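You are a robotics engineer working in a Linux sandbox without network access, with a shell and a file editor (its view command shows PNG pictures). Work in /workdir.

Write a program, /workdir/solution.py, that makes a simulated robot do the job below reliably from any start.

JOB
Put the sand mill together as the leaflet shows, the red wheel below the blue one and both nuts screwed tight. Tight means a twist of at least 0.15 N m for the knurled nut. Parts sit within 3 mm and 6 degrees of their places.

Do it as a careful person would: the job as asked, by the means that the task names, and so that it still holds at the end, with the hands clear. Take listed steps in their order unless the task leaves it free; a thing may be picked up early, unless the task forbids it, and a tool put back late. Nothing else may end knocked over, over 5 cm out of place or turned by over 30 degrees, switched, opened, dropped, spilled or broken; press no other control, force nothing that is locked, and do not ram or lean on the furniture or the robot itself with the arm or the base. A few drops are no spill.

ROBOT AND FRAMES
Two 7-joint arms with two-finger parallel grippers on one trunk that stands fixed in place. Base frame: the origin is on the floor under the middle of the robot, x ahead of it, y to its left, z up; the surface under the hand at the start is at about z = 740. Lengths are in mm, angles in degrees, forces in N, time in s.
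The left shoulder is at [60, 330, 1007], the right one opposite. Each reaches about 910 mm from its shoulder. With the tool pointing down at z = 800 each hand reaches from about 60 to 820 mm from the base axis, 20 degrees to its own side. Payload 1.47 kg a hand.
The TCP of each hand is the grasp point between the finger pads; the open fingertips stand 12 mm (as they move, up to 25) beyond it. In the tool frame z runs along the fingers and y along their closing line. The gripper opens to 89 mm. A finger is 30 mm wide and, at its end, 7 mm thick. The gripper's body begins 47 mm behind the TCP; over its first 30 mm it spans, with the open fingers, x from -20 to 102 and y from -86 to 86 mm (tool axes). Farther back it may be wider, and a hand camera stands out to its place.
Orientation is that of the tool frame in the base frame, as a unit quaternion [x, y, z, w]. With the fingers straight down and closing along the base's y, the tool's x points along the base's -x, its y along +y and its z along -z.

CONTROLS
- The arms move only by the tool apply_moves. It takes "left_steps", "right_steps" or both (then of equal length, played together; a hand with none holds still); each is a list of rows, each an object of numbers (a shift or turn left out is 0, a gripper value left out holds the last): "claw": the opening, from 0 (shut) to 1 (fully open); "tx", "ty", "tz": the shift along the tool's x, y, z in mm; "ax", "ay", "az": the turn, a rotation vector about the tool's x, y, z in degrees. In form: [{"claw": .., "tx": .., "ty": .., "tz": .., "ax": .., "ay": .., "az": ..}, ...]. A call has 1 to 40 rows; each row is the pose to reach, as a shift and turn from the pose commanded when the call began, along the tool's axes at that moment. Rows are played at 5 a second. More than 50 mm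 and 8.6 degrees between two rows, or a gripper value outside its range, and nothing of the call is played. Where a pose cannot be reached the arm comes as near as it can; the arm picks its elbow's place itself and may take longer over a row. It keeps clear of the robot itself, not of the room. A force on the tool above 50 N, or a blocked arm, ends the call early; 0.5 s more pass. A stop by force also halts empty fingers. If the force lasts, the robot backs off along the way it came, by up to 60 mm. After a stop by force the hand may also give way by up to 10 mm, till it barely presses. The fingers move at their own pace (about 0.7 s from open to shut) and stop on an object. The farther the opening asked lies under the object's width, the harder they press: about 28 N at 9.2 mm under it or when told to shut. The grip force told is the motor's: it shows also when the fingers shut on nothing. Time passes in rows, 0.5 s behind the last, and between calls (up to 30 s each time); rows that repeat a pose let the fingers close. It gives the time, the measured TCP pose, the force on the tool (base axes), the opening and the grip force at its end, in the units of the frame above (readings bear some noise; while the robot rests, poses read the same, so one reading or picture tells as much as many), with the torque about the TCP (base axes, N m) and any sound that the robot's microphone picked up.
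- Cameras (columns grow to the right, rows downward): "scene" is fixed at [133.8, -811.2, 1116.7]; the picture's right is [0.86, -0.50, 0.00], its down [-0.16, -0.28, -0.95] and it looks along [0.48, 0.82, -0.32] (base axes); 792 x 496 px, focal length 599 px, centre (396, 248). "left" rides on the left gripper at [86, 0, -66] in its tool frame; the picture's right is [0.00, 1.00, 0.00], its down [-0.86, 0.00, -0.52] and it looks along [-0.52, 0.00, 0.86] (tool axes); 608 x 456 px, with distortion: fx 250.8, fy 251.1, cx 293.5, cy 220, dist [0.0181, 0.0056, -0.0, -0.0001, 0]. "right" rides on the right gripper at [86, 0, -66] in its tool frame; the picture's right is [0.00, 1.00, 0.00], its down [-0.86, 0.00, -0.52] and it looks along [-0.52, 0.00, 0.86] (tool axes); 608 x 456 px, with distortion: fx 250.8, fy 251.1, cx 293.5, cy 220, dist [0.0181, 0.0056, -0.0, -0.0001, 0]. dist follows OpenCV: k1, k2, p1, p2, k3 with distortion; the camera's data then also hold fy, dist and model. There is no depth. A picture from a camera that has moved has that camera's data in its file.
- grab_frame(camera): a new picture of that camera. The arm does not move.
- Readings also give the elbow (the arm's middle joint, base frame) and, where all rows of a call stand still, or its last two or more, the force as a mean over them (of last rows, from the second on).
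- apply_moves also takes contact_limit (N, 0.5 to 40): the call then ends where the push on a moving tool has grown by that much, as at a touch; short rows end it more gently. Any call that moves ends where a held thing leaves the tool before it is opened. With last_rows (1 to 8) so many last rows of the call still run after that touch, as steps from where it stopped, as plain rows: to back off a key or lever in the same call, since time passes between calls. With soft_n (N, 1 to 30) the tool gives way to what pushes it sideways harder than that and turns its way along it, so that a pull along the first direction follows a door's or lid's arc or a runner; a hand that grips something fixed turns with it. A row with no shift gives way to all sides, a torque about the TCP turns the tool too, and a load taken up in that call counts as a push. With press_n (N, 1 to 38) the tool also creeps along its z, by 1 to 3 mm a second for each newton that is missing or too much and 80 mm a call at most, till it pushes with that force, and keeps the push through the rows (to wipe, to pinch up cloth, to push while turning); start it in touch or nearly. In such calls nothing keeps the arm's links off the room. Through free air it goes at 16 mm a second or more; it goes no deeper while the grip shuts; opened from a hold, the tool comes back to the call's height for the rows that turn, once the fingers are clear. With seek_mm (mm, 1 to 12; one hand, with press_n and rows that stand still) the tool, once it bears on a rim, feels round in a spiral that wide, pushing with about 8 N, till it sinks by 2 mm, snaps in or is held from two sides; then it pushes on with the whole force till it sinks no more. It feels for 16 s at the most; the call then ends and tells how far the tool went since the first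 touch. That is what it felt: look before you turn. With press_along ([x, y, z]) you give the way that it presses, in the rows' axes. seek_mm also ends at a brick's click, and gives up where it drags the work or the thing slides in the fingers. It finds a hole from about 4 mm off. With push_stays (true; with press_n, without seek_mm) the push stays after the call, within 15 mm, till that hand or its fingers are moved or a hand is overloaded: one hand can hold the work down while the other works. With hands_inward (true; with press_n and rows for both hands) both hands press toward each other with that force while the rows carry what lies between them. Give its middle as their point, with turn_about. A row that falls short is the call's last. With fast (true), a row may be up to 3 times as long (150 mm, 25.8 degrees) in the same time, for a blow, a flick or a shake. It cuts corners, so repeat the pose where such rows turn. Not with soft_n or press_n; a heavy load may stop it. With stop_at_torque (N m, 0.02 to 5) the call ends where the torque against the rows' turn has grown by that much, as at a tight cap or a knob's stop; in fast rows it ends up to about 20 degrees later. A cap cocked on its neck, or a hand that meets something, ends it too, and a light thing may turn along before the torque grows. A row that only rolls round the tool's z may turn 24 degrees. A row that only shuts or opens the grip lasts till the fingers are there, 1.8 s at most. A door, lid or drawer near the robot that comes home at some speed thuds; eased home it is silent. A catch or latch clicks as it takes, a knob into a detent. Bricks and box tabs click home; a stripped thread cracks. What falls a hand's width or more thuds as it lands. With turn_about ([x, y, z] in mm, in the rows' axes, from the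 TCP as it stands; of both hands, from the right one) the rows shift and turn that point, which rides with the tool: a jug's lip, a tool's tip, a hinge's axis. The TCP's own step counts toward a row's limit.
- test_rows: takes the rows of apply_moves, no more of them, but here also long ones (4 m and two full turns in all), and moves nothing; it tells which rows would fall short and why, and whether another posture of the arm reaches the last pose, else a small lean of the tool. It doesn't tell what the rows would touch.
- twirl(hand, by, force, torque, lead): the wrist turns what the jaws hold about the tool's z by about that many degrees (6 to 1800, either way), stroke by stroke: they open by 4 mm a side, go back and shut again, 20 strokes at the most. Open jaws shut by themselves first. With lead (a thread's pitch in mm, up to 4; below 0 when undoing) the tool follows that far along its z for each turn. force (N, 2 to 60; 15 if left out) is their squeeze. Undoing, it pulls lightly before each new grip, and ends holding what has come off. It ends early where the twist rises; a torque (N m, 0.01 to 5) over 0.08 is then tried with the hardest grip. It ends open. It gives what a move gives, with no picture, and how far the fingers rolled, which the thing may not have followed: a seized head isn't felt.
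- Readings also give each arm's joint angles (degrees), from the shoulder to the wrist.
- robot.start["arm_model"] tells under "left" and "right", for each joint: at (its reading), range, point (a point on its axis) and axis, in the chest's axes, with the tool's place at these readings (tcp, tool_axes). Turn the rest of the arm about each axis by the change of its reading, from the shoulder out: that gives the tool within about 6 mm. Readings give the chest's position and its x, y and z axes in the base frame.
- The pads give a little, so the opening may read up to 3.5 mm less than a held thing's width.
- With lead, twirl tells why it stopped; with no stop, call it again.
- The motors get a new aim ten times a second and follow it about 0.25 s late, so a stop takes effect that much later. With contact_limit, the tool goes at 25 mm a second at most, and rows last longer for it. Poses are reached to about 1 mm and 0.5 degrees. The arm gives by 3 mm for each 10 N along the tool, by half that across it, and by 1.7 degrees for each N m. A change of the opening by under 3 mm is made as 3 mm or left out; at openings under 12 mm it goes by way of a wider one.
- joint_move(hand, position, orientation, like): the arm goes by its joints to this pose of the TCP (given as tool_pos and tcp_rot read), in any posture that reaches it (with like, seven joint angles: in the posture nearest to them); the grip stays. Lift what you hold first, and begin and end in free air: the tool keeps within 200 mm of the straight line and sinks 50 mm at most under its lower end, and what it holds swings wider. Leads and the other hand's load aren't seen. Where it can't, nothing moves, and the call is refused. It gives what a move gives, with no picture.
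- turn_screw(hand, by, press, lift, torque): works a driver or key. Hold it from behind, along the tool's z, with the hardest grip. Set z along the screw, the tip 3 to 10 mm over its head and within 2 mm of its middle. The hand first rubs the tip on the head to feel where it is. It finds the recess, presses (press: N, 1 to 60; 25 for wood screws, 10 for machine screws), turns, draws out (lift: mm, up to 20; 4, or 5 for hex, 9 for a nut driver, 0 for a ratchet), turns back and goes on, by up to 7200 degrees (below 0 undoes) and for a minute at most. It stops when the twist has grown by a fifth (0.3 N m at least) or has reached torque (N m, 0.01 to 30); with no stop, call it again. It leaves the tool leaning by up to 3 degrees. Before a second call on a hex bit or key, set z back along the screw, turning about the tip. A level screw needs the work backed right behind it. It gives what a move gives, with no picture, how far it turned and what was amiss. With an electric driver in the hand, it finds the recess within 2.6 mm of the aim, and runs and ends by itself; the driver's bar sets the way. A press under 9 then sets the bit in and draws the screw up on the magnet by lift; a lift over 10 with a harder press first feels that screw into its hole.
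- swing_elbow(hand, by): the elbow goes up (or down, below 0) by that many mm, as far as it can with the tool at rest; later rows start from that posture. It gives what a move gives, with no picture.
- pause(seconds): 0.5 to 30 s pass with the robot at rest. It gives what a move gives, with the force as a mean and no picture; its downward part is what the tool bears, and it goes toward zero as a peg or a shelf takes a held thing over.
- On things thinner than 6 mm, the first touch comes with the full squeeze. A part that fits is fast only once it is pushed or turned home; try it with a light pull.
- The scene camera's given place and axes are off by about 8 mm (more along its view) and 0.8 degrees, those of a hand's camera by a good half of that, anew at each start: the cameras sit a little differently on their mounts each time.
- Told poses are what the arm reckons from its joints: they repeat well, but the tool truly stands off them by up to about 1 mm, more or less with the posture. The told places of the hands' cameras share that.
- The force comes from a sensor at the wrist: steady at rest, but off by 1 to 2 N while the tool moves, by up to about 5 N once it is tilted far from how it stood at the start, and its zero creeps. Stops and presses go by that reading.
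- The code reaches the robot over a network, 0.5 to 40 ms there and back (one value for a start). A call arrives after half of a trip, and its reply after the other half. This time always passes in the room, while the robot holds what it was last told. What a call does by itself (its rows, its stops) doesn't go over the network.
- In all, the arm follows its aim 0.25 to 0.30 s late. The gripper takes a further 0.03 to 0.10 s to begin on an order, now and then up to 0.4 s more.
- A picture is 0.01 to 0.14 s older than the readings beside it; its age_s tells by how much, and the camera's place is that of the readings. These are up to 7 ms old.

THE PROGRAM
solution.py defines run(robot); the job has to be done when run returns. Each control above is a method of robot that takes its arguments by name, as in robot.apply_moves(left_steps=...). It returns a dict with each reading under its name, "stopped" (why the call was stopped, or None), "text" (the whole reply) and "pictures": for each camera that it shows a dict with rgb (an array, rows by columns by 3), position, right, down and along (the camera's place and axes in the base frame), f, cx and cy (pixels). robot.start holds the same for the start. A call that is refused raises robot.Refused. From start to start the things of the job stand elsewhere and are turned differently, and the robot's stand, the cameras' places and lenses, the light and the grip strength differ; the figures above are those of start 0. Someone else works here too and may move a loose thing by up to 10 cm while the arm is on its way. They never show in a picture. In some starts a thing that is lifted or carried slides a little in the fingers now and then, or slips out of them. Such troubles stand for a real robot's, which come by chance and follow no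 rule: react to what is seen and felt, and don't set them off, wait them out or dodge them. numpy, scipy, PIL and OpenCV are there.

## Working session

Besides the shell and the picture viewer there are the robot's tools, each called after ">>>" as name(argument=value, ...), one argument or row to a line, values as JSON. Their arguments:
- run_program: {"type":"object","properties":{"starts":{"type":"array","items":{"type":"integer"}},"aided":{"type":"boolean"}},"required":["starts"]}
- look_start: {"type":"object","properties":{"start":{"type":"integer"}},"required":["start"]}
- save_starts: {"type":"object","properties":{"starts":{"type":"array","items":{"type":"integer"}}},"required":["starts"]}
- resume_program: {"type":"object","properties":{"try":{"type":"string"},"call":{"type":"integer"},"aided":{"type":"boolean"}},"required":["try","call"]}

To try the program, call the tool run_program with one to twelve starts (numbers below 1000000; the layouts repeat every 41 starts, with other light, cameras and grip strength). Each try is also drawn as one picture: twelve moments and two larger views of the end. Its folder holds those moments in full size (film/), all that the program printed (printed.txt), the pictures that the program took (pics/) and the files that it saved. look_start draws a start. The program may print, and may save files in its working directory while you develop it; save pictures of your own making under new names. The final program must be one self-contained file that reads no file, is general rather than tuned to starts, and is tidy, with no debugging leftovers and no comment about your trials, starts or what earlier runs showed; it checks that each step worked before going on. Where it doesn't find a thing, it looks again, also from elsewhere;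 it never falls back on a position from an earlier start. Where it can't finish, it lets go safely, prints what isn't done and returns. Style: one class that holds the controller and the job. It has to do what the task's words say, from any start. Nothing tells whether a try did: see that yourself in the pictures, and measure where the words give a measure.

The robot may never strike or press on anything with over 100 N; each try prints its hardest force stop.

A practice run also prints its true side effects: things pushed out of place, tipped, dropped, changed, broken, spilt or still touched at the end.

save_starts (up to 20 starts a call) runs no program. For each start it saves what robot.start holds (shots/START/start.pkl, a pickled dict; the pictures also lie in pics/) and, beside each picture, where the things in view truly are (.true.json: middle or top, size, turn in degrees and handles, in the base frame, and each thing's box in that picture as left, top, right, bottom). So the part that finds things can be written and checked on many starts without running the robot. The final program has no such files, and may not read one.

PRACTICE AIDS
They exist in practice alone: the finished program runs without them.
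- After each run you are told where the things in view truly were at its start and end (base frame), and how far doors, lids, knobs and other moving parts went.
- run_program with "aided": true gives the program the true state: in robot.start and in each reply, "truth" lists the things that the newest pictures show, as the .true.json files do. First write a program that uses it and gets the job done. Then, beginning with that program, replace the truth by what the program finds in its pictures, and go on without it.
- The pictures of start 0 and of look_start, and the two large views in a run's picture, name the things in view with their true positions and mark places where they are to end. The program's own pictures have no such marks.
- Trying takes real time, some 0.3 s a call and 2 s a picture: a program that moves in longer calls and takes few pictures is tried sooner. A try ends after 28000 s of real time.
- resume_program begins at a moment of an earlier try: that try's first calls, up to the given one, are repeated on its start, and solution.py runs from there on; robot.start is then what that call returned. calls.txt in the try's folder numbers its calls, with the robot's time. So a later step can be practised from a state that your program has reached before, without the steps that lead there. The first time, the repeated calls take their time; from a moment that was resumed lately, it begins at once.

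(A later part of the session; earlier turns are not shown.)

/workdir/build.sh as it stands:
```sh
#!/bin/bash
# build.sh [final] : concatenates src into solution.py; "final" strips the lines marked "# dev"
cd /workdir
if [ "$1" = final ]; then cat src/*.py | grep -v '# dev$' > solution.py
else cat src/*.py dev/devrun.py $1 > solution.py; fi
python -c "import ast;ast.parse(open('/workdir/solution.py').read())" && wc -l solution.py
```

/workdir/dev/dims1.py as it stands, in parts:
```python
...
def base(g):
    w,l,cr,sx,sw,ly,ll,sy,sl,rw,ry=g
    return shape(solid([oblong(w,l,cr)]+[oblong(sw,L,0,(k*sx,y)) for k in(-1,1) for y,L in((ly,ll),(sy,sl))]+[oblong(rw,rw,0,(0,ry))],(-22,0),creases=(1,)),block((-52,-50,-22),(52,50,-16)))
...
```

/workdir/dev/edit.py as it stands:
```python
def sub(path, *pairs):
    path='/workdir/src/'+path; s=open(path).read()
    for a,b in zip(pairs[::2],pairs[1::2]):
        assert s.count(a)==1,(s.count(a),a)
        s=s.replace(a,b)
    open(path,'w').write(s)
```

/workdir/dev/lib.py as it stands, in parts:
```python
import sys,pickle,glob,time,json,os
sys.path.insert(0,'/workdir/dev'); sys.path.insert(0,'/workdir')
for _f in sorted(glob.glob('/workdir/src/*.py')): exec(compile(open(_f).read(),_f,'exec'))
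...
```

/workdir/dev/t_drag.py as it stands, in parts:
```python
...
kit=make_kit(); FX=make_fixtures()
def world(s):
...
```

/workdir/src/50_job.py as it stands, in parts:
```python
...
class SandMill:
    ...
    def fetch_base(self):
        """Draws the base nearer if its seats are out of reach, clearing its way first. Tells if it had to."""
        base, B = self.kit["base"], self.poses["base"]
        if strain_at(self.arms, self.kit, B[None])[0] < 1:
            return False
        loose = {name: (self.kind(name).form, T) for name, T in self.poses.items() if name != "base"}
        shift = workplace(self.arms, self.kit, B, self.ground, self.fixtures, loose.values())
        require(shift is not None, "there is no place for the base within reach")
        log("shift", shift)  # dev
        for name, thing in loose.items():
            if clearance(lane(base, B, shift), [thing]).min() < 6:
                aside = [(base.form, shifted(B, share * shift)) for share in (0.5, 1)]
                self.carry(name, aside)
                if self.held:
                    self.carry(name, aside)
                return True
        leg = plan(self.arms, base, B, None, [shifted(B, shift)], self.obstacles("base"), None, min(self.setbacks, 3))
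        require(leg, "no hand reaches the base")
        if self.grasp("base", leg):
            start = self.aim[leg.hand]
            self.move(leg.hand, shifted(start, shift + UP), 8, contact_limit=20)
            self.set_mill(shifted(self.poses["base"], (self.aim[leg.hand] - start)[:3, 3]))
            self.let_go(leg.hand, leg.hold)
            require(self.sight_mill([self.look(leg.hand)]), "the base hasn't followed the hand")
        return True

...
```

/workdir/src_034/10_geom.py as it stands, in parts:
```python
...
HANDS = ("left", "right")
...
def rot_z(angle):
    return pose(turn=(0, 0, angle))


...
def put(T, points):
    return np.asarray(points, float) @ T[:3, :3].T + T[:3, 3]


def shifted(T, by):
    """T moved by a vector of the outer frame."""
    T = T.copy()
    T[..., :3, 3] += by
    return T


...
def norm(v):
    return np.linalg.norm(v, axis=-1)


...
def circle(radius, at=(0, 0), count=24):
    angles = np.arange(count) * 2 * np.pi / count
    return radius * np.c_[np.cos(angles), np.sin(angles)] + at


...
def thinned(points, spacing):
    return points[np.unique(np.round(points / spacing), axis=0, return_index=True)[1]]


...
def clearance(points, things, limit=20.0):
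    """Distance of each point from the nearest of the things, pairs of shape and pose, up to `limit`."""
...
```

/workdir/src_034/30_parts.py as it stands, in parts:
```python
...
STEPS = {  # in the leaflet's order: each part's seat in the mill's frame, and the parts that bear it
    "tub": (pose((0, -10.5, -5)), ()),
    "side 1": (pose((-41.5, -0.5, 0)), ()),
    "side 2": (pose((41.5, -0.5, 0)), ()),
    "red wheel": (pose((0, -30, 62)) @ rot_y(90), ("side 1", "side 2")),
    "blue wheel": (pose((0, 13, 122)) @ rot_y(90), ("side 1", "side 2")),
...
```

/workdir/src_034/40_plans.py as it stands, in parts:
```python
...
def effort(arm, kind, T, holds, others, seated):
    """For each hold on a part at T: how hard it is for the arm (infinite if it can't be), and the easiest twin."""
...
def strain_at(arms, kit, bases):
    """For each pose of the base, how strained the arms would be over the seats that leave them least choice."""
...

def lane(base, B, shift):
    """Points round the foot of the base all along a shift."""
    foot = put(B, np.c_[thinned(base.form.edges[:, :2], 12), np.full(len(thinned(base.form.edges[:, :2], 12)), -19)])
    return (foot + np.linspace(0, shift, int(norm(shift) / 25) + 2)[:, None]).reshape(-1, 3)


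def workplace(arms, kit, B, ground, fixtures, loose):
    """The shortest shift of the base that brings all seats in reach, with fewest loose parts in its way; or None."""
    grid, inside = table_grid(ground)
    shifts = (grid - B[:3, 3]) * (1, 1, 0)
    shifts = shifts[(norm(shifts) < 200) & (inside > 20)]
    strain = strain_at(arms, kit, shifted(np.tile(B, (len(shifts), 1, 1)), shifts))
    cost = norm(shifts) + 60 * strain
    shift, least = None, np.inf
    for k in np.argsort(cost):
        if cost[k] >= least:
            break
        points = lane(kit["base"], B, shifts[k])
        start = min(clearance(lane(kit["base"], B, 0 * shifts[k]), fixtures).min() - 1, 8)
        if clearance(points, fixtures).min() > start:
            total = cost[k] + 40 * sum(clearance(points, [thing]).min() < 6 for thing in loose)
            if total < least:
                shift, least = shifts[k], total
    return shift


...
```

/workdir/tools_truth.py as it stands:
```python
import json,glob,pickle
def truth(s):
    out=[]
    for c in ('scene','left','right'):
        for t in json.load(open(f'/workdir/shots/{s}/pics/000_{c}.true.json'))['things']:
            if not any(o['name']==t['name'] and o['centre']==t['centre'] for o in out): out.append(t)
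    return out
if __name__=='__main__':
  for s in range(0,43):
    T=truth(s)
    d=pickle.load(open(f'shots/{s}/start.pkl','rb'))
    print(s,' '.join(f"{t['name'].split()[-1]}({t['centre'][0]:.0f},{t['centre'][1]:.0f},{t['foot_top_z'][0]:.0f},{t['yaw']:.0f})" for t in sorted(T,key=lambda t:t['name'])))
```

View /workdir/v/a.png

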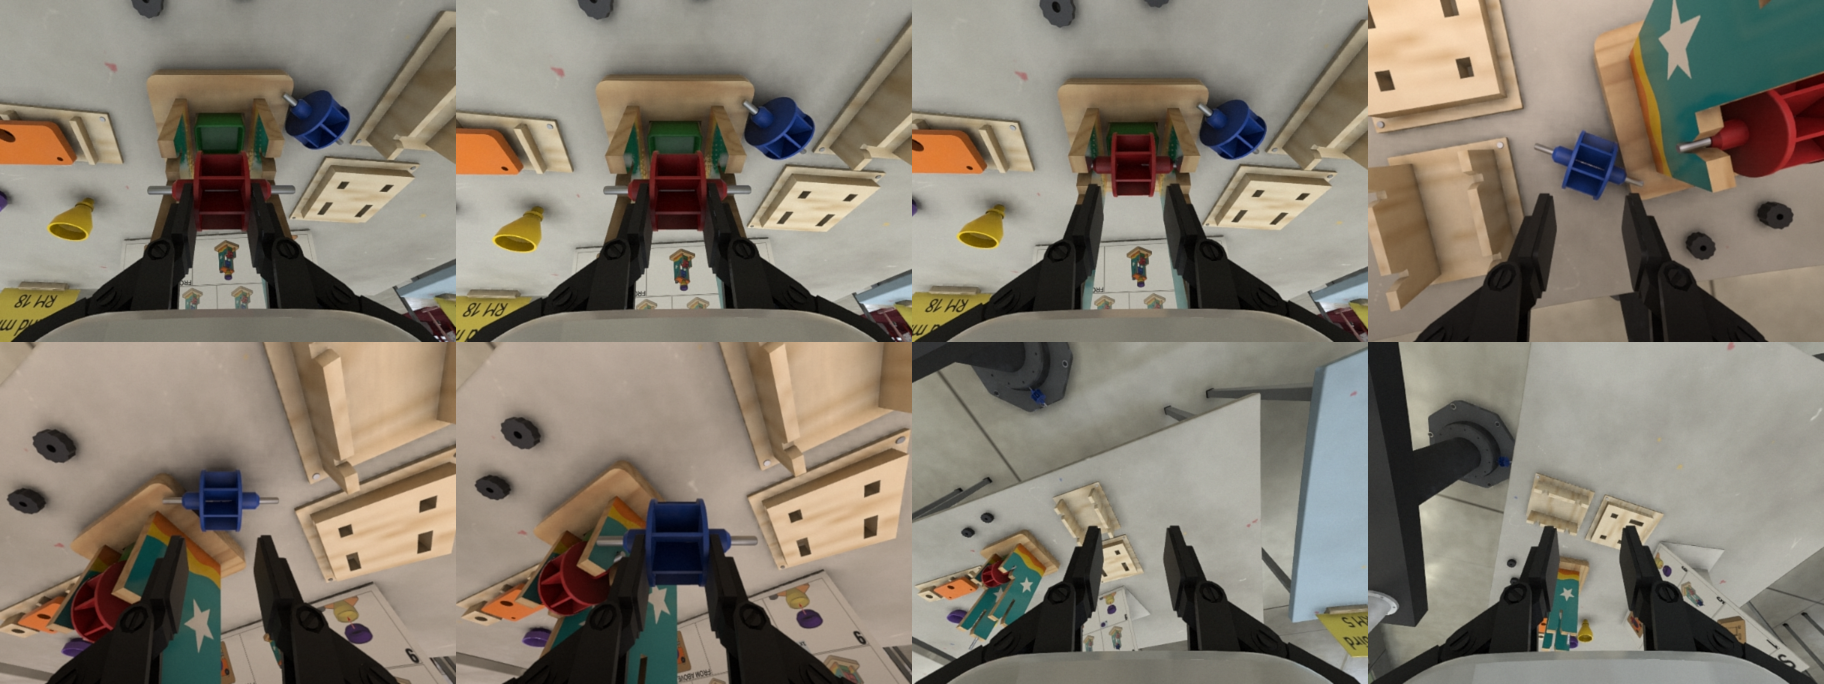

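```bash
cd /workdir && cat dev/t_all.py | head -60; grep -n "^shift\|^plan" runs/035_start125/log.txt | head -8 | cut -c1-150; grep -n "found blue" runs/035_start125/log.txt | head -2
```

```text
from t_drag import *
names=sys.argv[2].split(',') if len(sys.argv)>2 else None
for s in eval(sys.argv[1]):
    P,fx,arms,ground=world(s); B=P['base']; out=[]; t0=time.time()
    if strain_at(arms,kit,B[None])[0]>=1:
        sh=workplace(arms,kit,B,ground,fx,[(kit[n.split()[0]].form,T) for n,T in P.items() if n!='base']); B=P['base']=shifted(B,sh); out.append(f'drag{int(norm(sh))}')
    for n in STEPS:
        k=kit[n.split()[0]]; O=fx+[(kit[m.split()[0]].form,T) for m,T in P.items() if m!=n]; seat=B@STEPS[n][0]
        if not names or n in names:
            leg=plan(arms,k,P[n],seat,[],O,None,0); tag=''
            for rests in (k.rests[:1],k.rests):
                if leg is None or leg.effort>16: leg=plan(arms,k,P[n],seat,table_stops(k,rests,ground,O),O,None,0); tag+='*'
            if leg is None: out.append(n+' NONE')
            elif tag or leg.effort>9 or names: out.append(f"{n}{tag} {leg.hand[0]} {leg.effort:.0f} t{angle_between((leg.end@leg.hold.tool)[:3,2],-UP):.0f}")
        P[n]=seat
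    print(s,' | '.join(out),f'{time.time()-t0:.0f}s',flush=True)
133:shift [-128.17  -14.6    -0.  ]
134:plan nut 2 right 6.27 [548.78 -30.02 768.36 146.41  83.39 -25.05] [ 469.22 -199.22  770.5    61.68  148.9   -10.88] False
151:plan nut 2 right 5.02 [548.27 -31.69 804.39 147.91  81.2  -25.32] [448.65   1.22 770.    61.72 149.   -10.82] False
162:shift [-128.17  -14.6    -0.  ]
179:plan tub right 5.4 [ 507.54 -331.38  774.21  119.8   124.1   -10.48] [580.17  -1.26 790.99 116.1  127.33 -10.16] True
194:plan tub right 4.74 [ 507.39 -331.71  804.14 -124.73  120.31   10.1 ] [580.15  -0.75 790.88 116.26 127.55  -9.83] True
201:plan tub right 4.54 [ 580.19   -0.14  820.85 -131.25  119.6     3.67] [580.81  -2.11 795.77 117.85 129.52  -6.8 ] True
224:plan side 1 left 5.45 [ 712.53  193.7   905.68  127.26 -127.3    -0.  ] [ 611.34   40.88  905.46  133.33 -120.93    0.  ] True
66:found blue wheel [560.61 100.13 767.8  -62.33  73.21  61.48] 0.82
421:found blue wheel False 0.0
```

```bash
cd /workdir && cat dev/t_drag.py | head -40; cat > dev/t_lane.py <<'EOF'
from t_drag import *
old=lane
def new(base,B,shift):
    points = put(B, [(x, y, z) for x, y in thinned(base.form.edges[:, :2], 12) for z in (-19, -3)])
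    return (points + np.linspace(0, shift, int(norm(shift) / 25) + 2)[:, None]).reshape(-1, 3)
for s in range(41):
    P,fx,arms,ground=world(s); B=P['base']
    if strain_at(arms,kit,B[None])[0]<1: continue
    loose={n:(kit[n.split()[0]].form,T) for n,T in P.items() if n!='base'}; out=[]
    for f in (old,new):
        workplace.__globals__['lane']=f
        sh=workplace(arms,kit,B,ground,fx,loose.values())
        out.append(None if sh is None else (sh[:2].round().tolist(),round(float(strain_at(arms,kit,shifted(B,sh)[None])[0]),1),[n for n,t in loose.items() if clearance(f(kit['base'],B,sh),[t]).min()<6]))
    print(s,*out if out[0]!=out[1] else ['same',out[0]],flush=True)
EOF
cd dev && python3 t_lane.py
```

```text
from lib import *
from tools_truth import truth
kit=make_kit(); FX=make_fixtures()
def world(s):
    TR=truth(s); b=[t for t in TR if 'base' in t['name']][0]; B=pose((*b['centre'][:2],762),(0,0,b['yaw']))
    S=min((t['centre'] for t in TR if t['name']=='mill side'),key=lambda c:c[1]); R=pose((S[0],S[1],762))
    P={'base':B,'side 1':R@RACK_SLOTS[0],'side 2':R@RACK_SLOTS[1]}; w=['red wheel','blue wheel']; n=['nut 1','nut 2']
    for t in TR:
        k=t['name'].split()[-1]
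        if k in('base','side','leaflet'): continue
        name=w.pop(0) if k=='wheel' else n.pop(0) if k=='nut' else k; kind=kit[name.split()[0]]
        T=rot_z(t['yaw'])@(kind.rests[1] if k=='funnel' and t['tilt']>30 else kind.rests[0]); P[name]=shifted(T,np.array(t['centre'])-middle_of(kind,T)); P[name][2,3]+=max(0,740-put(P[name],kind.form.edges[:,:3])[:,2].min())
    fx=[(f,R) for f in FX]+[(shape(solid([[(-4, 0), (200, 0), (200, 270), (152, 270)]], (-215,215), rot_x(90))),pose((S[0]+165,0,740)))]
    st=pickle.load(open(f'/workdir/shots/{s}/start.pkl','rb')); arms={h:make_arm(st,h) for h in HANDS}
    ground=cv2.convexHull(np.vstack([put(T,f.cloud)[:,:2] for f,T in fx+[(kit[n.split()[0]].form,T) for n,T in P.items()]]).astype(np.float32))
    return P,fx,arms,ground
if __name__=='__main__':
  for s in range(41):
    P,fx,arms,ground=world(s); B=P['base']; t0=time.time(); st=strain_at(arms,kit,B[None])[0]
    if st>0.3:
        loose={n:(kit[n.split()[0]].form,T) for n,T in P.items() if n!='base'}
        sh=workplace(arms,kit,B,ground,fx,list(loose.values()))
        if sh is None: print(s,'NONE'); continue
        way=[n for n,t in loose.items() if clearance(lane(kit['base'],B,sh),[t]).min()<6]
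        h=plan(arms,kit['base'],B,None,[shifted(B,sh)],fx+[t for n,t in loose.items() if n not in way],None,0)
        print(s,round(st,2),sh,int(norm(sh)),way,h and (h.hand,round(h.effort,1),int(angle_between(h.hold.tool[:3,2],-UP))),round(time.time()-t0,1))
0 same ([-43.0, 16.0], 0.1, [])
2 ([-129.0, -15.0], 0.2, ['nut 1']) ([-139.0, -35.0], 0.2, ['nut 1'])
7 ([-70.0, -30.0], 0.1, []) ([-60.0, -30.0], 0.3, [])
13 same ([-76.0, 8.0], 0.2, [])
14 ([-27.0, 0.0], 0.2, []) ([-27.0, 0.0], 0.2, ['red wheel'])
22 same ([-109.0, -1.0], 0.2, [])
23 same ([-64.0, 10.0], 0.3, [])
36 same ([-57.0, 13.0], 0.2, [])
39 same ([-91.0, 7.0], 0.3, [])
40 ([-48.0, 58.0], 0.2, []) ([-48.0, 68.0], 0.1, [])
```

```bash
cd /workdir && python3 - <<'EOF'
import sys; sys.path.insert(0,'/workdir/dev')
from edit import sub
sub('40_plans.py','''def lane(base, B, shift):
    """Points round the foot of the base all along a shift."""
    foot = put(B, np.c_[thinned(base.form.edges[:, :2], 12), np.full(len(thinned(base.form.edges[:, :2], 12)), -19)])
    return (foot + np.linspace(0, shift, int(norm(shift) / 25) + 2)[:, None]).reshape(-1, 3)
''','''def brushes(base, B, shift, things, margin=6.0):
    """Whether a shift takes the base within that margin of the things, and nearer to them than it stands."""
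    points = put(B, [(x, y, z) for x, y in thinned(base.form.edges[:, :2], 12) for z in (-19, -3)])
    gaps = [clearance(points + step, things).min() for step in np.linspace(0, shift, int(norm(shift) / 25) + 2)]
    return min(gaps) < min(gaps[0] - 1, margin)
''','''        points = lane(kit["base"], B, shifts[k])
        start = min(clearance(lane(kit["base"], B, 0 * shifts[k]), fixtures).min() - 1, 8)
        if clearance(points, fixtures).min() > start:
            total = cost[k] + 40 * sum(clearance(points, [thing]).min() < 6 for thing in loose)
''','''        if not brushes(kit["base"], B, shifts[k], fixtures, 8.0):
            total = cost[k] + 40 * sum(brushes(kit["base"], B, shifts[k], [thing]) for thing in loose)
''')
sub('50_job.py','if clearance(lane(base, B, shift), [thing]).min() < 6:','if brushes(base, B, shift, [thing]):')
sub('../dev/t_drag.py',"clearance(lane(kit['base'],B,sh),[t]).min()<6","brushes(kit['base'],B,sh,[t])")
EOF
cd dev && python3 t_drag.py
```

```text
0 inf [-43.  16.  -0.] 45 [] ('left', np.float64(5.7), 0) 0.8
2 inf [-139.  -35.   -0.] 143 ['nut 1'] ('left', np.float64(6.2), 19) 2.1
7 inf [-60. -30.  -0.] 67 [] ('left', np.float64(5.7), 0) 1.0
13 inf [-76.   8.  -0.] 76 [] ('left', np.float64(6.1), 0) 0.8
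14 inf [-17.   0.  -0.] 17 [] ('right', np.float64(5.7), 0) 0.8
22 inf [-109.   -1.   -0.] 109 [] ('right', np.float64(6.2), 19) 0.9
23 inf [-64.  10.  -0.] 64 [] ('right', np.float64(5.7), 0) 0.8
25 0.65 [-19.   8.  -0.] 20 [] ('left', np.float64(5.7), 0) 0.8
36 inf [-57.  13.  -0.] 58 [] ('right', np.float64(5.7), 0) 0.9
39 inf [-91.   7.  -0.] 91 [] ('left', np.float64(6.4), 0) 0.9
40 inf [-48.  68.  -0.] 83 [] ('left', np.float64(5.7), 0) 1.3
```

```bash
cd /workdir && cat > dev/t_margin.py <<'EOF'
from t_drag import *
for s in range(41):
    P,fx,arms,ground=world(s); B=P['base']; st=strain_at(arms,kit,B[None])[0]; tag=''
    if st>=float(sys.argv[1]):
        B=shifted(B,workplace(arms,kit,B,ground,fx,[(kit[n.split()[0]].form,T) for n,T in P.items() if n!='base'])); tag='drag'
    Bs=np.array([shifted(B@rot_z(a),np.r_[d,0]) for d in circle(10,count=8) for a in (-5,5)])
    S=strain_at(arms,kit,Bs); st2=strain_at(arms,kit,B[None])[0]
    if S.max()>0.35:
        W=Bs[S.argmax()]; out=[]
        for n in ('side 1','side 2','red wheel','nut 1','nut 2','funnel','sieve'):
            k=kit[n.split()[0]]; out.append(round(float(min(effort(arms[h],k,W@STEPS[n][0],k.holds,fx,True)[0].min() for h in (['left'] if 'side' in n else HANDS))),1))
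        print(s,tag,round(st,2),round(st2,2),'worst',S.max().round(2),out)
EOF
cd dev && python3 t_margin.py 1
```

```text
0 drag inf 0.1 worst 0.37 [0.6, 0.6, 0.6, 0.2, 0.2, 0.4, 0.4]
2 drag inf 0.21 worst 0.48 [0.6, 0.7, 0.6, 0.3, 0.2, 0.4, 0.3]
7 drag inf 0.28 worst inf [0.6, 0.6, 0.6, 0.2, 0.2, 0.4, 0.4]
13 drag inf 0.15 worst 0.39 [0.6, 0.6, 0.6, 0.2, 0.6, 0.4, 0.3]
14 drag inf 0.44 worst inf [0.7, 0.6, 0.6, 0.8, 0.2, 0.5, 0.4]
16  0.28 0.28 worst 0.64 [0.9, 0.7, 0.6, 0.4, 0.2, 0.4, 0.3]
22 drag inf 0.16 worst 0.38 [0.6, 0.7, 0.6, 0.2, 0.6, 0.4, 0.3]
23 drag inf 0.26 worst 0.58 [0.6, 0.7, 0.6, 0.4, 0.2, 0.4, 0.3]
25  0.65 0.65 worst inf [0.7, 0.6, 0.6, 0.2, 0.2, 0.4, 0.3]
29  0.15 0.15 worst 0.37 [0.6, 0.6, 0.6, 0.6, 0.2, 0.4, 0.3]
36 drag inf 0.21 worst 0.54 [0.6, 0.7, 0.6, 0.2, 0.4, 0.4, 0.3]
37  0.21 0.21 worst 0.47 [0.7, 0.6, 0.6, 0.4, 0.2, 0.4, 0.4]
39 drag inf 0.26 worst 0.63 [0.6, 0.7, 0.6, 0.2, 0.9, 0.4, 0.4]
```

```bash
cd /workdir && cp -r src src_035 && ./build.sh
```

```text
1899 solution.py
```

>>> run_program(
  starts=[145,146,147,148,149,150,151,152,153,154,155,156],
)

```text
start 145: the program ran to its end; ended at 780 s after 288 calls; force stops 0; side effects: none; picture: runs/036_start145/film.png
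truly, at the start (base frame, mm): mill base middle [679.0, -29.0, 751.0], turned -25.0 degrees; catch tub middle [755.0, -256.0, 755.0], turned -136.0 degrees; mill side middle [692.0, 215.0, 847.0], turned -90.0 degrees; mill side middle [692.0, 145.0, 847.0], turned -90.0 degrees; paddle wheel middle [452.0, 2.0, 768.0], turned -34.0 degrees; paddle wheel middle [497.0, 194.0, 774.0], turned 171.0 degrees; mill bridge middle [620.0, -260.0, 763.0], turned -87.0 degrees; mill funnel middle [626.0, -443.0, 771.0], turned -103.0 degrees; mill sieve middle [515.0, -202.0, 750.0], turned -61.0 degrees; knurled nut middle [684.0, -270.0, 746.0], turned -35.0 degrees; knurled nut middle [738.0, -167.0, 746.0], turned -110.0 degrees
truly, at the end (base frame, mm): mill base middle [574.0, -15.0, 751.0], turned -36.0 degrees; catch tub middle [568.0, -23.0, 772.0], turned 54.0 degrees; mill side middle [606.0, -40.0, 848.0], turned -36.0 degrees; mill side middle [540.0, 8.0, 848.0], turned -36.0 degrees; paddle wheel middle [556.0, -39.0, 824.0], turned -36.0 degrees; paddle wheel middle [581.0, -5.0, 884.0], turned -36.0 degrees; mill bridge middle [584.0, -2.0, 932.0], turned -36.0 degrees; mill funnel middle [575.0, -14.0, 954.0], turned 29.0 degrees; mill sieve middle [575.0, -14.0, 986.0], turned -53.0 degrees; knurled nut middle [562.0, 38.0, 943.0], turned -80.0 degrees; knurled nut middle [628.0, -11.0, 943.0], turned 10.0 degrees
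The sand mill is built, and both nuts are tight.
t 780.2 cpu 61 pics 71

start 146: the program ran to its end; ended at 763 s after 285 calls; force stops 0; side effects: none; picture: runs/036_start146/film.png
truly, at the start (base frame, mm): mill base middle [644.0, -40.0, 751.0], turned -94.0 degrees; catch tub middle [685.0, -247.0, 755.0], turned 153.0 degrees; mill side middle [642.0, 165.0, 847.0], turned -90.0 degrees; mill side middle [642.0, 95.0, 847.0], turned -90.0 degrees; paddle wheel middle [461.0, -27.0, 768.0], turned 25.0 degrees; paddle wheel middle [394.0, 213.0, 768.0], turned -131.0 degrees; mill bridge middle [570.0, -310.0, 763.0], turned -87.0 degrees; mill funnel middle [589.0, -200.0, 771.0], turned 127.0 degrees; mill sieve middle [443.0, -510.0, 750.0], turned -73.0 degrees; knurled nut middle [479.0, -175.0, 746.0], turned -22.0 degrees; knurled nut middle [679.0, -168.0, 746.0], turned 135.0 degrees
truly, at the end (base frame, mm): mill base middle [576.0, -27.0, 751.0], turned -99.0 degrees; mill side middle [569.0, -68.0, 848.0], turned -99.0 degrees; mill side middle [582.0, 14.0, 847.0], turned -99.0 degrees; paddle wheel middle [546.0, -22.0, 824.0], turned 81.0 degrees; paddle wheel middle [589.0, -30.0, 884.0], turned -99.0 degrees; mill bridge middle [593.0, -31.0, 932.0], turned -98.0 degrees; mill funnel middle [578.0, -28.0, 954.0], turned -177.0 degrees; mill sieve middle [578.0, -27.0, 986.0], turned -36.0 degrees; knurled nut middle [618.0, 8.0, 943.0], turned 84.0 degrees; knurled nut middle [605.0, -73.0, 943.0], turned 5.0 degrees
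The sand mill is built, and both nuts are tight.
t 763.1 cpu 57 pics 70

start 147: the program ran to its end; ended at 787 s after 296 calls; force stops 0; side effects: none; picture: runs/036_start147/film.png
truly, at the start (base frame, mm): mill base middle [576.0, -13.0, 751.0], turned -5.0 degrees; catch tub middle [590.0, -352.0, 755.0], turned -177.0 degrees; mill side middle [542.0, 215.0, 847.0], turned -90.0 degrees; mill side middle [542.0, 145.0, 847.0], turned -90.0 degrees; paddle wheel middle [389.0, -105.0, 768.0], turned -82.0 degrees; paddle wheel middle [345.0, 91.0, 768.0], turned -156.0 degrees; mill bridge middle [473.0, -258.0, 763.0], turned -91.0 degrees; mill funnel middle [575.0, -259.0, 771.0], turned -161.0 degrees; mill sieve middle [332.0, -351.0, 750.0], turned 23.0 degrees; knurled nut middle [422.0, -8.0, 746.0], turned -128.0 degrees; knurled nut middle [342.0, -465.0, 746.0], turned -3.0 degrees; leaflet middle [771.0, -148.0, 873.0], turned -90.0 degrees
truly, at the end (base frame, mm): mill base middle [580.0, -9.0, 751.0], turned -5.0 degrees; catch tub middle [580.0, -19.0, 772.0], turned 85.0 degrees; mill side middle [621.0, -14.0, 847.0], turned -5.0 degrees; mill side middle [539.0, -7.0, 847.0], turned -5.0 degrees; paddle wheel middle [578.0, -39.0, 824.0], turned 175.0 degrees; paddle wheel middle [582.0, 3.0, 884.0], turned -5.0 degrees; mill bridge middle [581.0, 7.0, 932.0], turned -5.0 degrees; mill funnel middle [580.0, -8.0, 954.0], turned -125.0 degrees; mill sieve middle [580.0, -9.0, 986.0], turned -163.0 degrees; knurled nut middle [624.0, 23.0, 943.0], turned -105.0 degrees; knurled nut middle [542.0, 30.0, 943.0], turned 129.0 degrees
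The sand mill is built, and both nuts are tight.
t 786.5 cpu 64 pics 70

start 148: the program ran to its end; ended at 764 s after 287 calls; force stops 0; side effects: none; picture: runs/036_start148/film.png
truly, at the start (base frame, mm): mill base middle [569.0, -58.0, 751.0], turned 180.0 degrees; catch tub middle [686.0, -361.0, 755.0], turned 90.0 degrees; mill side middle [592.0, 165.0, 847.0], turned -90.0 degrees; mill side middle [592.0, 95.0, 847.0], turned -90.0 degrees; paddle wheel middle [341.0, 26.0, 768.0], turned 91.0 degrees; paddle wheel middle [642.0, 248.0, 768.0], turned 71.0 degrees; mill bridge middle [526.0, -303.0, 763.0], turned -91.0 degrees; mill funnel middle [612.0, -489.0, 771.0], turned -95.0 degrees; mill sieve middle [422.0, -378.0, 750.0], turned 11.0 degrees; knurled nut middle [613.0, -340.0, 746.0], turned -105.0 degrees; knurled nut middle [702.0, -44.0, 746.0], turned -179.0 degrees
truly, at the end (base frame, mm): mill base middle [566.0, -55.0, 751.0], turned 180.0 degrees; catch tub middle [566.0, -44.0, 772.0], turned 90.0 degrees; mill side middle [526.0, -54.0, 848.0], turned 179.0 degrees; mill side middle [608.0, -54.0, 848.0], turned 179.0 degrees; paddle wheel middle [566.0, -25.0, 824.0], turned 0.0 degrees; paddle wheel middle [567.0, -68.0, 884.0], turned -180.0 degrees; mill bridge middle [566.0, -72.0, 932.0], turned -180.0 degrees; mill funnel middle [567.0, -57.0, 954.0], turned -124.0 degrees; mill sieve middle [567.0, -58.0, 987.0], turned -45.0 degrees; knurled nut middle [526.0, -91.0, 944.0], turned -118.0 degrees; knurled nut middle [607.0, -91.0, 943.0], turned 115.0 degrees
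The sand mill is built, and both nuts are tight.
t 763.6 cpu 61 pics 75

start 149: the program ran to its end; ended at 740 s after 267 calls; force stops 0; side effects: none; picture: runs/036_start149/film.png
truly, at the start (base frame, mm): mill base middle [434.0, -9.0, 751.0], turned -92.0 degrees; catch tub middle [316.0, -498.0, 755.0], turned 45.0 degrees; mill side middle [542.0, 215.0, 847.0], turned -90.0 degrees; mill side middle [542.0, 145.0, 847.0], turned -90.0 degrees; paddle wheel middle [294.0, 259.0, 768.0], turned -135.0 degrees; paddle wheel middle [623.0, -11.0, 768.0], turned 122.0 degrees; mill bridge middle [470.0, -260.0, 763.0], turned -87.0 degrees; mill funnel middle [558.0, -445.0, 771.0], turned -7.0 degrees; mill sieve middle [386.0, -204.0, 750.0], turned -94.0 degrees; knurled nut middle [392.0, -290.0, 746.0], turned 35.0 degrees; knurled nut middle [635.0, -384.0, 746.0], turned 151.0 degrees; leaflet middle [803.0, -67.0, 873.0], turned -87.0 degrees
truly, at the end (base frame, mm): mill base middle [438.0, -3.0, 751.0], turned -94.0 degrees; catch tub middle [428.0, -1.0, 772.0], turned 176.0 degrees; mill side middle [434.0, -44.0, 848.0], turned -94.0 degrees; mill side middle [440.0, 38.0, 848.0], turned -94.0 degrees; paddle wheel middle [408.0, -1.0, 824.0], turned 86.0 degrees; paddle wheel middle [451.0, -3.0, 884.0], turned -94.0 degrees; mill bridge middle [455.0, -4.0, 932.0], turned -93.0 degrees; mill funnel middle [440.0, -3.0, 954.0], turned -51.0 degrees; mill sieve middle [441.0, -2.0, 986.0], turned -41.0 degrees; knurled nut middle [471.0, -46.0, 943.0], turned -83.0 degrees; knurled nut middle [476.0, 36.0, 943.0], turned 40.0 degrees
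The sand mill is built, and both nuts are tight.
t 739.7 cpu 55 pics 67

start 150: the program ran to its end; ended at 731 s after 263 calls; force stops 0; side effects: none; picture: runs/036_start150/film.png
truly, at the start (base frame, mm): mill base middle [480.0, -14.0, 751.0], turned 85.0 degrees; catch tub middle [637.0, -44.0, 755.0], turned -93.0 degrees; mill side middle [642.0, 265.0, 847.0], turned -90.0 degrees; mill side middle [642.0, 195.0, 847.0], turned -90.0 degrees; paddle wheel middle [399.0, 141.0, 768.0], turned 119.0 degrees; paddle wheel middle [639.0, 352.0, 768.0], turned -90.0 degrees; mill bridge middle [570.0, -210.0, 763.0], turned -87.0 degrees; mill funnel middle [813.0, -249.0, 771.0], turned 9.0 degrees; mill sieve middle [488.0, -325.0, 750.0], turned -87.0 degrees; knurled nut middle [501.0, -192.0, 746.0], turned 3.0 degrees; knurled nut middle [665.0, 131.0, 746.0], turned 101.0 degrees
truly, at the end (base frame, mm): mill base middle [486.0, -11.0, 751.0], turned 81.0 degrees; mill side middle [494.0, 30.0, 848.0], turned 81.0 degrees; mill side middle [480.0, -51.0, 848.0], turned 81.0 degrees; paddle wheel middle [516.0, -15.0, 824.0], turned 81.0 degrees; paddle wheel middle [474.0, -8.0, 884.0], turned -99.0 degrees; mill bridge middle [470.0, -8.0, 932.0], turned 81.0 degrees; mill funnel middle [485.0, -11.0, 954.0], turned 60.0 degrees; mill sieve middle [486.0, -10.0, 986.0], turned 42.0 degrees; knurled nut middle [444.0, -45.0, 943.0], turned -106.0 degrees; knurled nut middle [457.0, 35.0, 943.0], turned -99.0 degrees
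The sand mill is built, and both nuts are tight.
t 731.2 cpu 60 pics 69

start 151: the program ran to its end; ended at 746 s after 286 calls; force stops 0; side effects: none; picture: runs/036_start151/film.png
truly, at the start (base frame, mm): mill base middle [487.0, 92.0, 751.0], turned 21.0 degrees; catch tub middle [621.0, -236.0, 755.0], turned -42.0 degrees; mill side middle [542.0, 315.0, 847.0], turned -90.0 degrees; mill side middle [542.0, 245.0, 847.0], turned -90.0 degrees; paddle wheel middle [287.0, 15.0, 768.0], turned 102.0 degrees; paddle wheel middle [316.0, 140.0, 768.0], turned 4.0 degrees; mill bridge middle [470.0, -160.0, 763.0], turned -87.0 degrees; mill funnel middle [521.0, -382.0, 771.0], turned -14.0 degrees; mill sieve middle [343.0, -183.0, 750.0], turned 118.0 degrees; knurled nut middle [446.0, -374.0, 746.0], turned -67.0 degrees; knurled nut middle [323.0, -112.0, 746.0], turned 106.0 degrees; leaflet middle [759.0, 155.0, 873.0], turned -95.0 degrees
truly, at the end (base frame, mm): mill base middle [493.0, 91.0, 751.0], turned 22.0 degrees; catch tub middle [497.0, 80.0, 772.0], turned -68.0 degrees; mill side middle [531.0, 105.0, 848.0], turned 21.0 degrees; mill side middle [455.0, 75.0, 848.0], turned 22.0 degrees; paddle wheel middle [504.0, 63.0, 824.0], turned -158.0 degrees; paddle wheel middle [488.0, 102.0, 884.0], turned 22.0 degrees; mill bridge middle [487.0, 106.0, 932.0], turned 22.0 degrees; mill funnel middle [493.0, 93.0, 954.0], turned 44.0 degrees; mill sieve middle [493.0, 92.0, 987.0], turned -69.0 degrees; knurled nut middle [441.0, 109.0, 943.0], turned -58.0 degrees; knurled nut middle [517.0, 139.0, 943.0], turned -139.0 degrees
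The sand mill is built, and both nuts are tight.
t 746.4 cpu 57 pics 69

start 152: the program ran to its end; ended at 825 s after 315 calls; force stops 0; side effects: none; picture: runs/036_start152/film.png
truly, at the start (base frame, mm): mill base middle [620.0, 138.0, 751.0], turned -141.0 degrees; catch tub middle [428.0, 103.0, 755.0], turned -79.0 degrees; mill side middle [642.0, 365.0, 847.0], turned -90.0 degrees; mill side middle [642.0, 295.0, 847.0], turned -90.0 degrees; paddle wheel middle [439.0, 340.0, 779.0], turned -90.0 degrees; paddle wheel middle [511.0, 340.0, 779.0], turned -90.0 degrees; mill bridge middle [570.0, -110.0, 763.0], turned -87.0 degrees; mill funnel middle [724.0, -30.0, 771.0], turned -144.0 degrees; mill sieve middle [783.0, -299.0, 750.0], turned 119.0 degrees; knurled nut middle [687.0, -112.0, 746.0], turned -12.0 degrees; knurled nut middle [665.0, -172.0, 746.0], turned -79.0 degrees
truly, at the end (base frame, mm): mill base middle [620.0, 134.0, 751.0], turned -140.0 degrees; catch tub middle [614.0, 141.0, 772.0], turned -141.0 degrees; mill side middle [588.0, 108.0, 848.0], turned -141.0 degrees; mill side middle [651.0, 161.0, 848.0], turned -141.0 degrees; paddle wheel middle [600.0, 157.0, 824.0], turned 40.0 degrees; paddle wheel middle [628.0, 124.0, 884.0], turned -140.0 degrees; mill bridge middle [631.0, 121.0, 932.0], turned -140.0 degrees; mill funnel middle [621.0, 132.0, 954.0], turned 161.0 degrees; mill sieve middle [621.0, 132.0, 986.0], turned -155.0 degrees; knurled nut middle [674.0, 133.0, 943.0], turned 87.0 degrees; knurled nut middle [611.0, 80.0, 943.0], turned -166.0 degrees
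The sand mill is built, and both nuts are tight.
t 824.8 cpu 62 pics 75

start 153: the program ran to its end; ended at 823 s after 304 calls; force stops 0; side effects: none; picture: runs/036_start153/film.png
truly, at the start (base frame, mm): mill base middle [528.0, 54.0, 751.0], turned 35.0 degrees; catch tub middle [368.0, -147.0, 755.0], turned 36.0 degrees; mill side middle [542.0, 265.0, 847.0], turned -90.0 degrees; mill side middle [542.0, 195.0, 847.0], turned -90.0 degrees; paddle wheel middle [338.0, 82.0, 768.0], turned -41.0 degrees; paddle wheel middle [554.0, 327.0, 768.0], turned -178.0 degrees; mill bridge middle [471.0, -202.0, 763.0], turned -91.0 degrees; mill funnel middle [602.0, -173.0, 771.0], turned 173.0 degrees; mill sieve middle [380.0, -250.0, 750.0], turned -22.0 degrees; knurled nut middle [568.0, -368.0, 746.0], turned 87.0 degrees; knurled nut middle [631.0, -254.0, 746.0], turned -151.0 degrees
truly, at the end (base frame, mm): mill base middle [524.0, 54.0, 751.0], turned 34.0 degrees; catch tub middle [529.0, 45.0, 772.0], turned 34.0 degrees; mill side middle [559.0, 76.0, 848.0], turned 34.0 degrees; mill side middle [491.0, 30.0, 847.0], turned 34.0 degrees; paddle wheel middle [541.0, 28.0, 824.0], turned 34.0 degrees; paddle wheel middle [517.0, 64.0, 884.0], turned 34.0 degrees; mill bridge middle [515.0, 68.0, 932.0], turned 35.0 degrees; mill funnel middle [524.0, 55.0, 954.0], turned 11.0 degrees; mill sieve middle [524.0, 55.0, 986.0], turned -86.0 degrees; knurled nut middle [538.0, 106.0, 943.0], turned 109.0 degrees; knurled nut middle [470.0, 60.0, 943.0], turned -30.0 degrees
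Setback: the sieve has slipped out of the fingers
The sand mill is built, and both nuts are tight.
t 823.3 cpu 63 pics 83

start 154: the program ran to its end; ended at 884 s after 351 calls; force stops 0; side effects: none; picture: runs/036_start154/film.png
truly, at the start (base frame, mm): mill base middle [555.0, 120.0, 751.0], turned -15.0 degrees; catch tub middle [719.0, -29.0, 755.0], turned 49.0 degrees; mill side middle [642.0, 315.0, 847.0], turned -90.0 degrees; mill side middle [642.0, 245.0, 847.0], turned -90.0 degrees; paddle wheel middle [382.0, 174.0, 768.0], turned 70.0 degrees; paddle wheel middle [398.0, -37.0, 768.0], turned -77.0 degrees; mill bridge middle [570.0, -161.0, 763.0], turned -86.0 degrees; mill funnel middle [726.0, -292.0, 771.0], turned 6.0 degrees; mill sieve middle [487.0, -186.0, 750.0], turned 7.0 degrees; knurled nut middle [641.0, -89.0, 746.0], turned -98.0 degrees; knurled nut middle [744.0, -129.0, 746.0], turned 8.0 degrees
truly, at the end (base frame, mm): mill base middle [551.0, 117.0, 751.0], turned -15.0 degrees; catch tub middle [547.0, 107.0, 772.0], turned -105.0 degrees; mill side middle [590.0, 106.0, 847.0], turned -15.0 degrees; mill side middle [511.0, 127.0, 847.0], turned -15.0 degrees; paddle wheel middle [544.0, 88.0, 824.0], turned 165.0 degrees; paddle wheel middle [553.0, 130.0, 884.0], turned -15.0 degrees; mill bridge middle [555.0, 133.0, 932.0], turned -15.0 degrees; mill funnel middle [552.0, 119.0, 954.0], turned 58.0 degrees; mill sieve middle [552.0, 119.0, 986.0], turned -129.0 degrees; knurled nut middle [520.0, 162.0, 943.0], turned -38.0 degrees; knurled nut middle [600.0, 141.0, 943.0], turned -162.0 degrees
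Setback: the tub isn't where it was
The sand mill is built, and both nuts are tight.
t 884.2 cpu 79 pics 86

start 155: the program ran to its end; ended at 866 s after 330 calls; force stops 0; side effects: none; picture: runs/036_start155/film.png
truly, at the start (base frame, mm): mill base middle [521.0, 60.0, 751.0], turned 92.0 degrees; catch tub middle [681.0, -89.0, 755.0], turned -155.0 degrees; mill side middle [642.0, 365.0, 847.0], turned -90.0 degrees; mill side middle [642.0, 295.0, 847.0], turned -90.0 degrees; paddle wheel middle [411.0, 216.0, 768.0], turned 78.0 degrees; paddle wheel middle [585.0, 466.0, 768.0], turned 17.0 degrees; mill bridge middle [568.0, -146.0, 763.0], turned -83.0 degrees; mill funnel middle [746.0, -235.0, 771.0], turned 123.0 degrees; mill sieve middle [451.0, -268.0, 750.0], turned 66.0 degrees; knurled nut middle [713.0, 5.0, 746.0], turned -51.0 degrees; knurled nut middle [603.0, -360.0, 746.0], turned 43.0 degrees
truly, at the end (base frame, mm): mill base middle [532.0, 54.0, 751.0], turned 71.0 degrees; mill side middle [546.0, 92.0, 848.0], turned 71.0 degrees; mill side middle [519.0, 15.0, 847.0], turned 71.0 degrees; paddle wheel middle [560.0, 43.0, 824.0], turned 70.0 degrees; paddle wheel middle [520.0, 58.0, 884.0], turned 70.0 degrees; mill bridge middle [516.0, 58.0, 932.0], turned 69.0 degrees; mill funnel middle [530.0, 53.0, 954.0], turned -141.0 degrees; mill sieve middle [531.0, 53.0, 986.0], turned -3.0 degrees; knurled nut middle [484.0, 27.0, 943.0], turned 60.0 degrees; knurled nut middle [512.0, 103.0, 943.0], turned 117.0 degrees
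Setback: the blue wheel has slipped out of the fingers
Setback: the mill isn't where it was
The sand mill is built, and both nuts are tight.
t 865.5 cpu 73 pics 90

start 156: the program ran to its end; ended at 734 s after 268 calls; force stops 0; side effects: none; picture: runs/036_start156/film.png
truly, at the start (base frame, mm): mill base middle [475.0, -22.0, 751.0], turned 140.0 degrees; catch tub middle [396.0, -189.0, 755.0], turned -163.0 degrees; mill side middle [592.0, 265.0, 847.0], turned -90.0 degrees; mill side middle [592.0, 195.0, 847.0], turned -90.0 degrees; paddle wheel middle [551.0, 136.0, 768.0], turned -176.0 degrees; paddle wheel middle [354.0, 159.0, 768.0], turned -24.0 degrees; mill bridge middle [522.0, -215.0, 763.0], turned -91.0 degrees; mill funnel middle [675.0, -230.0, 771.0], turned 63.0 degrees; mill sieve middle [607.0, -415.0, 750.0], turned 9.0 degrees; knurled nut middle [626.0, -100.0, 746.0], turned 59.0 degrees; knurled nut middle [630.0, -36.0, 746.0], turned -172.0 degrees
truly, at the end (base frame, mm): mill base middle [474.0, -24.0, 751.0], turned 131.0 degrees; catch tub middle [482.0, -17.0, 772.0], turned 131.0 degrees; mill side middle [447.0, 7.0, 847.0], turned 131.0 degrees; mill side middle [502.0, -55.0, 847.0], turned 131.0 degrees; paddle wheel middle [497.0, -5.0, 824.0], turned -49.0 degrees; paddle wheel middle [465.0, -32.0, 884.0], turned -49.0 degrees; mill bridge middle [461.0, -35.0, 932.0], turned 132.0 degrees; mill funnel middle [473.0, -25.0, 954.0], turned -22.0 degrees; mill sieve middle [473.0, -24.0, 986.0], turned -153.0 degrees; knurled nut middle [475.0, -79.0, 943.0], turned 146.0 degrees; knurled nut middle [420.0, -17.0, 943.0], turned 100.0 degrees
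The sand mill is built, and both nuts are tight.
t 733.6 cpu 57 pics 71
```

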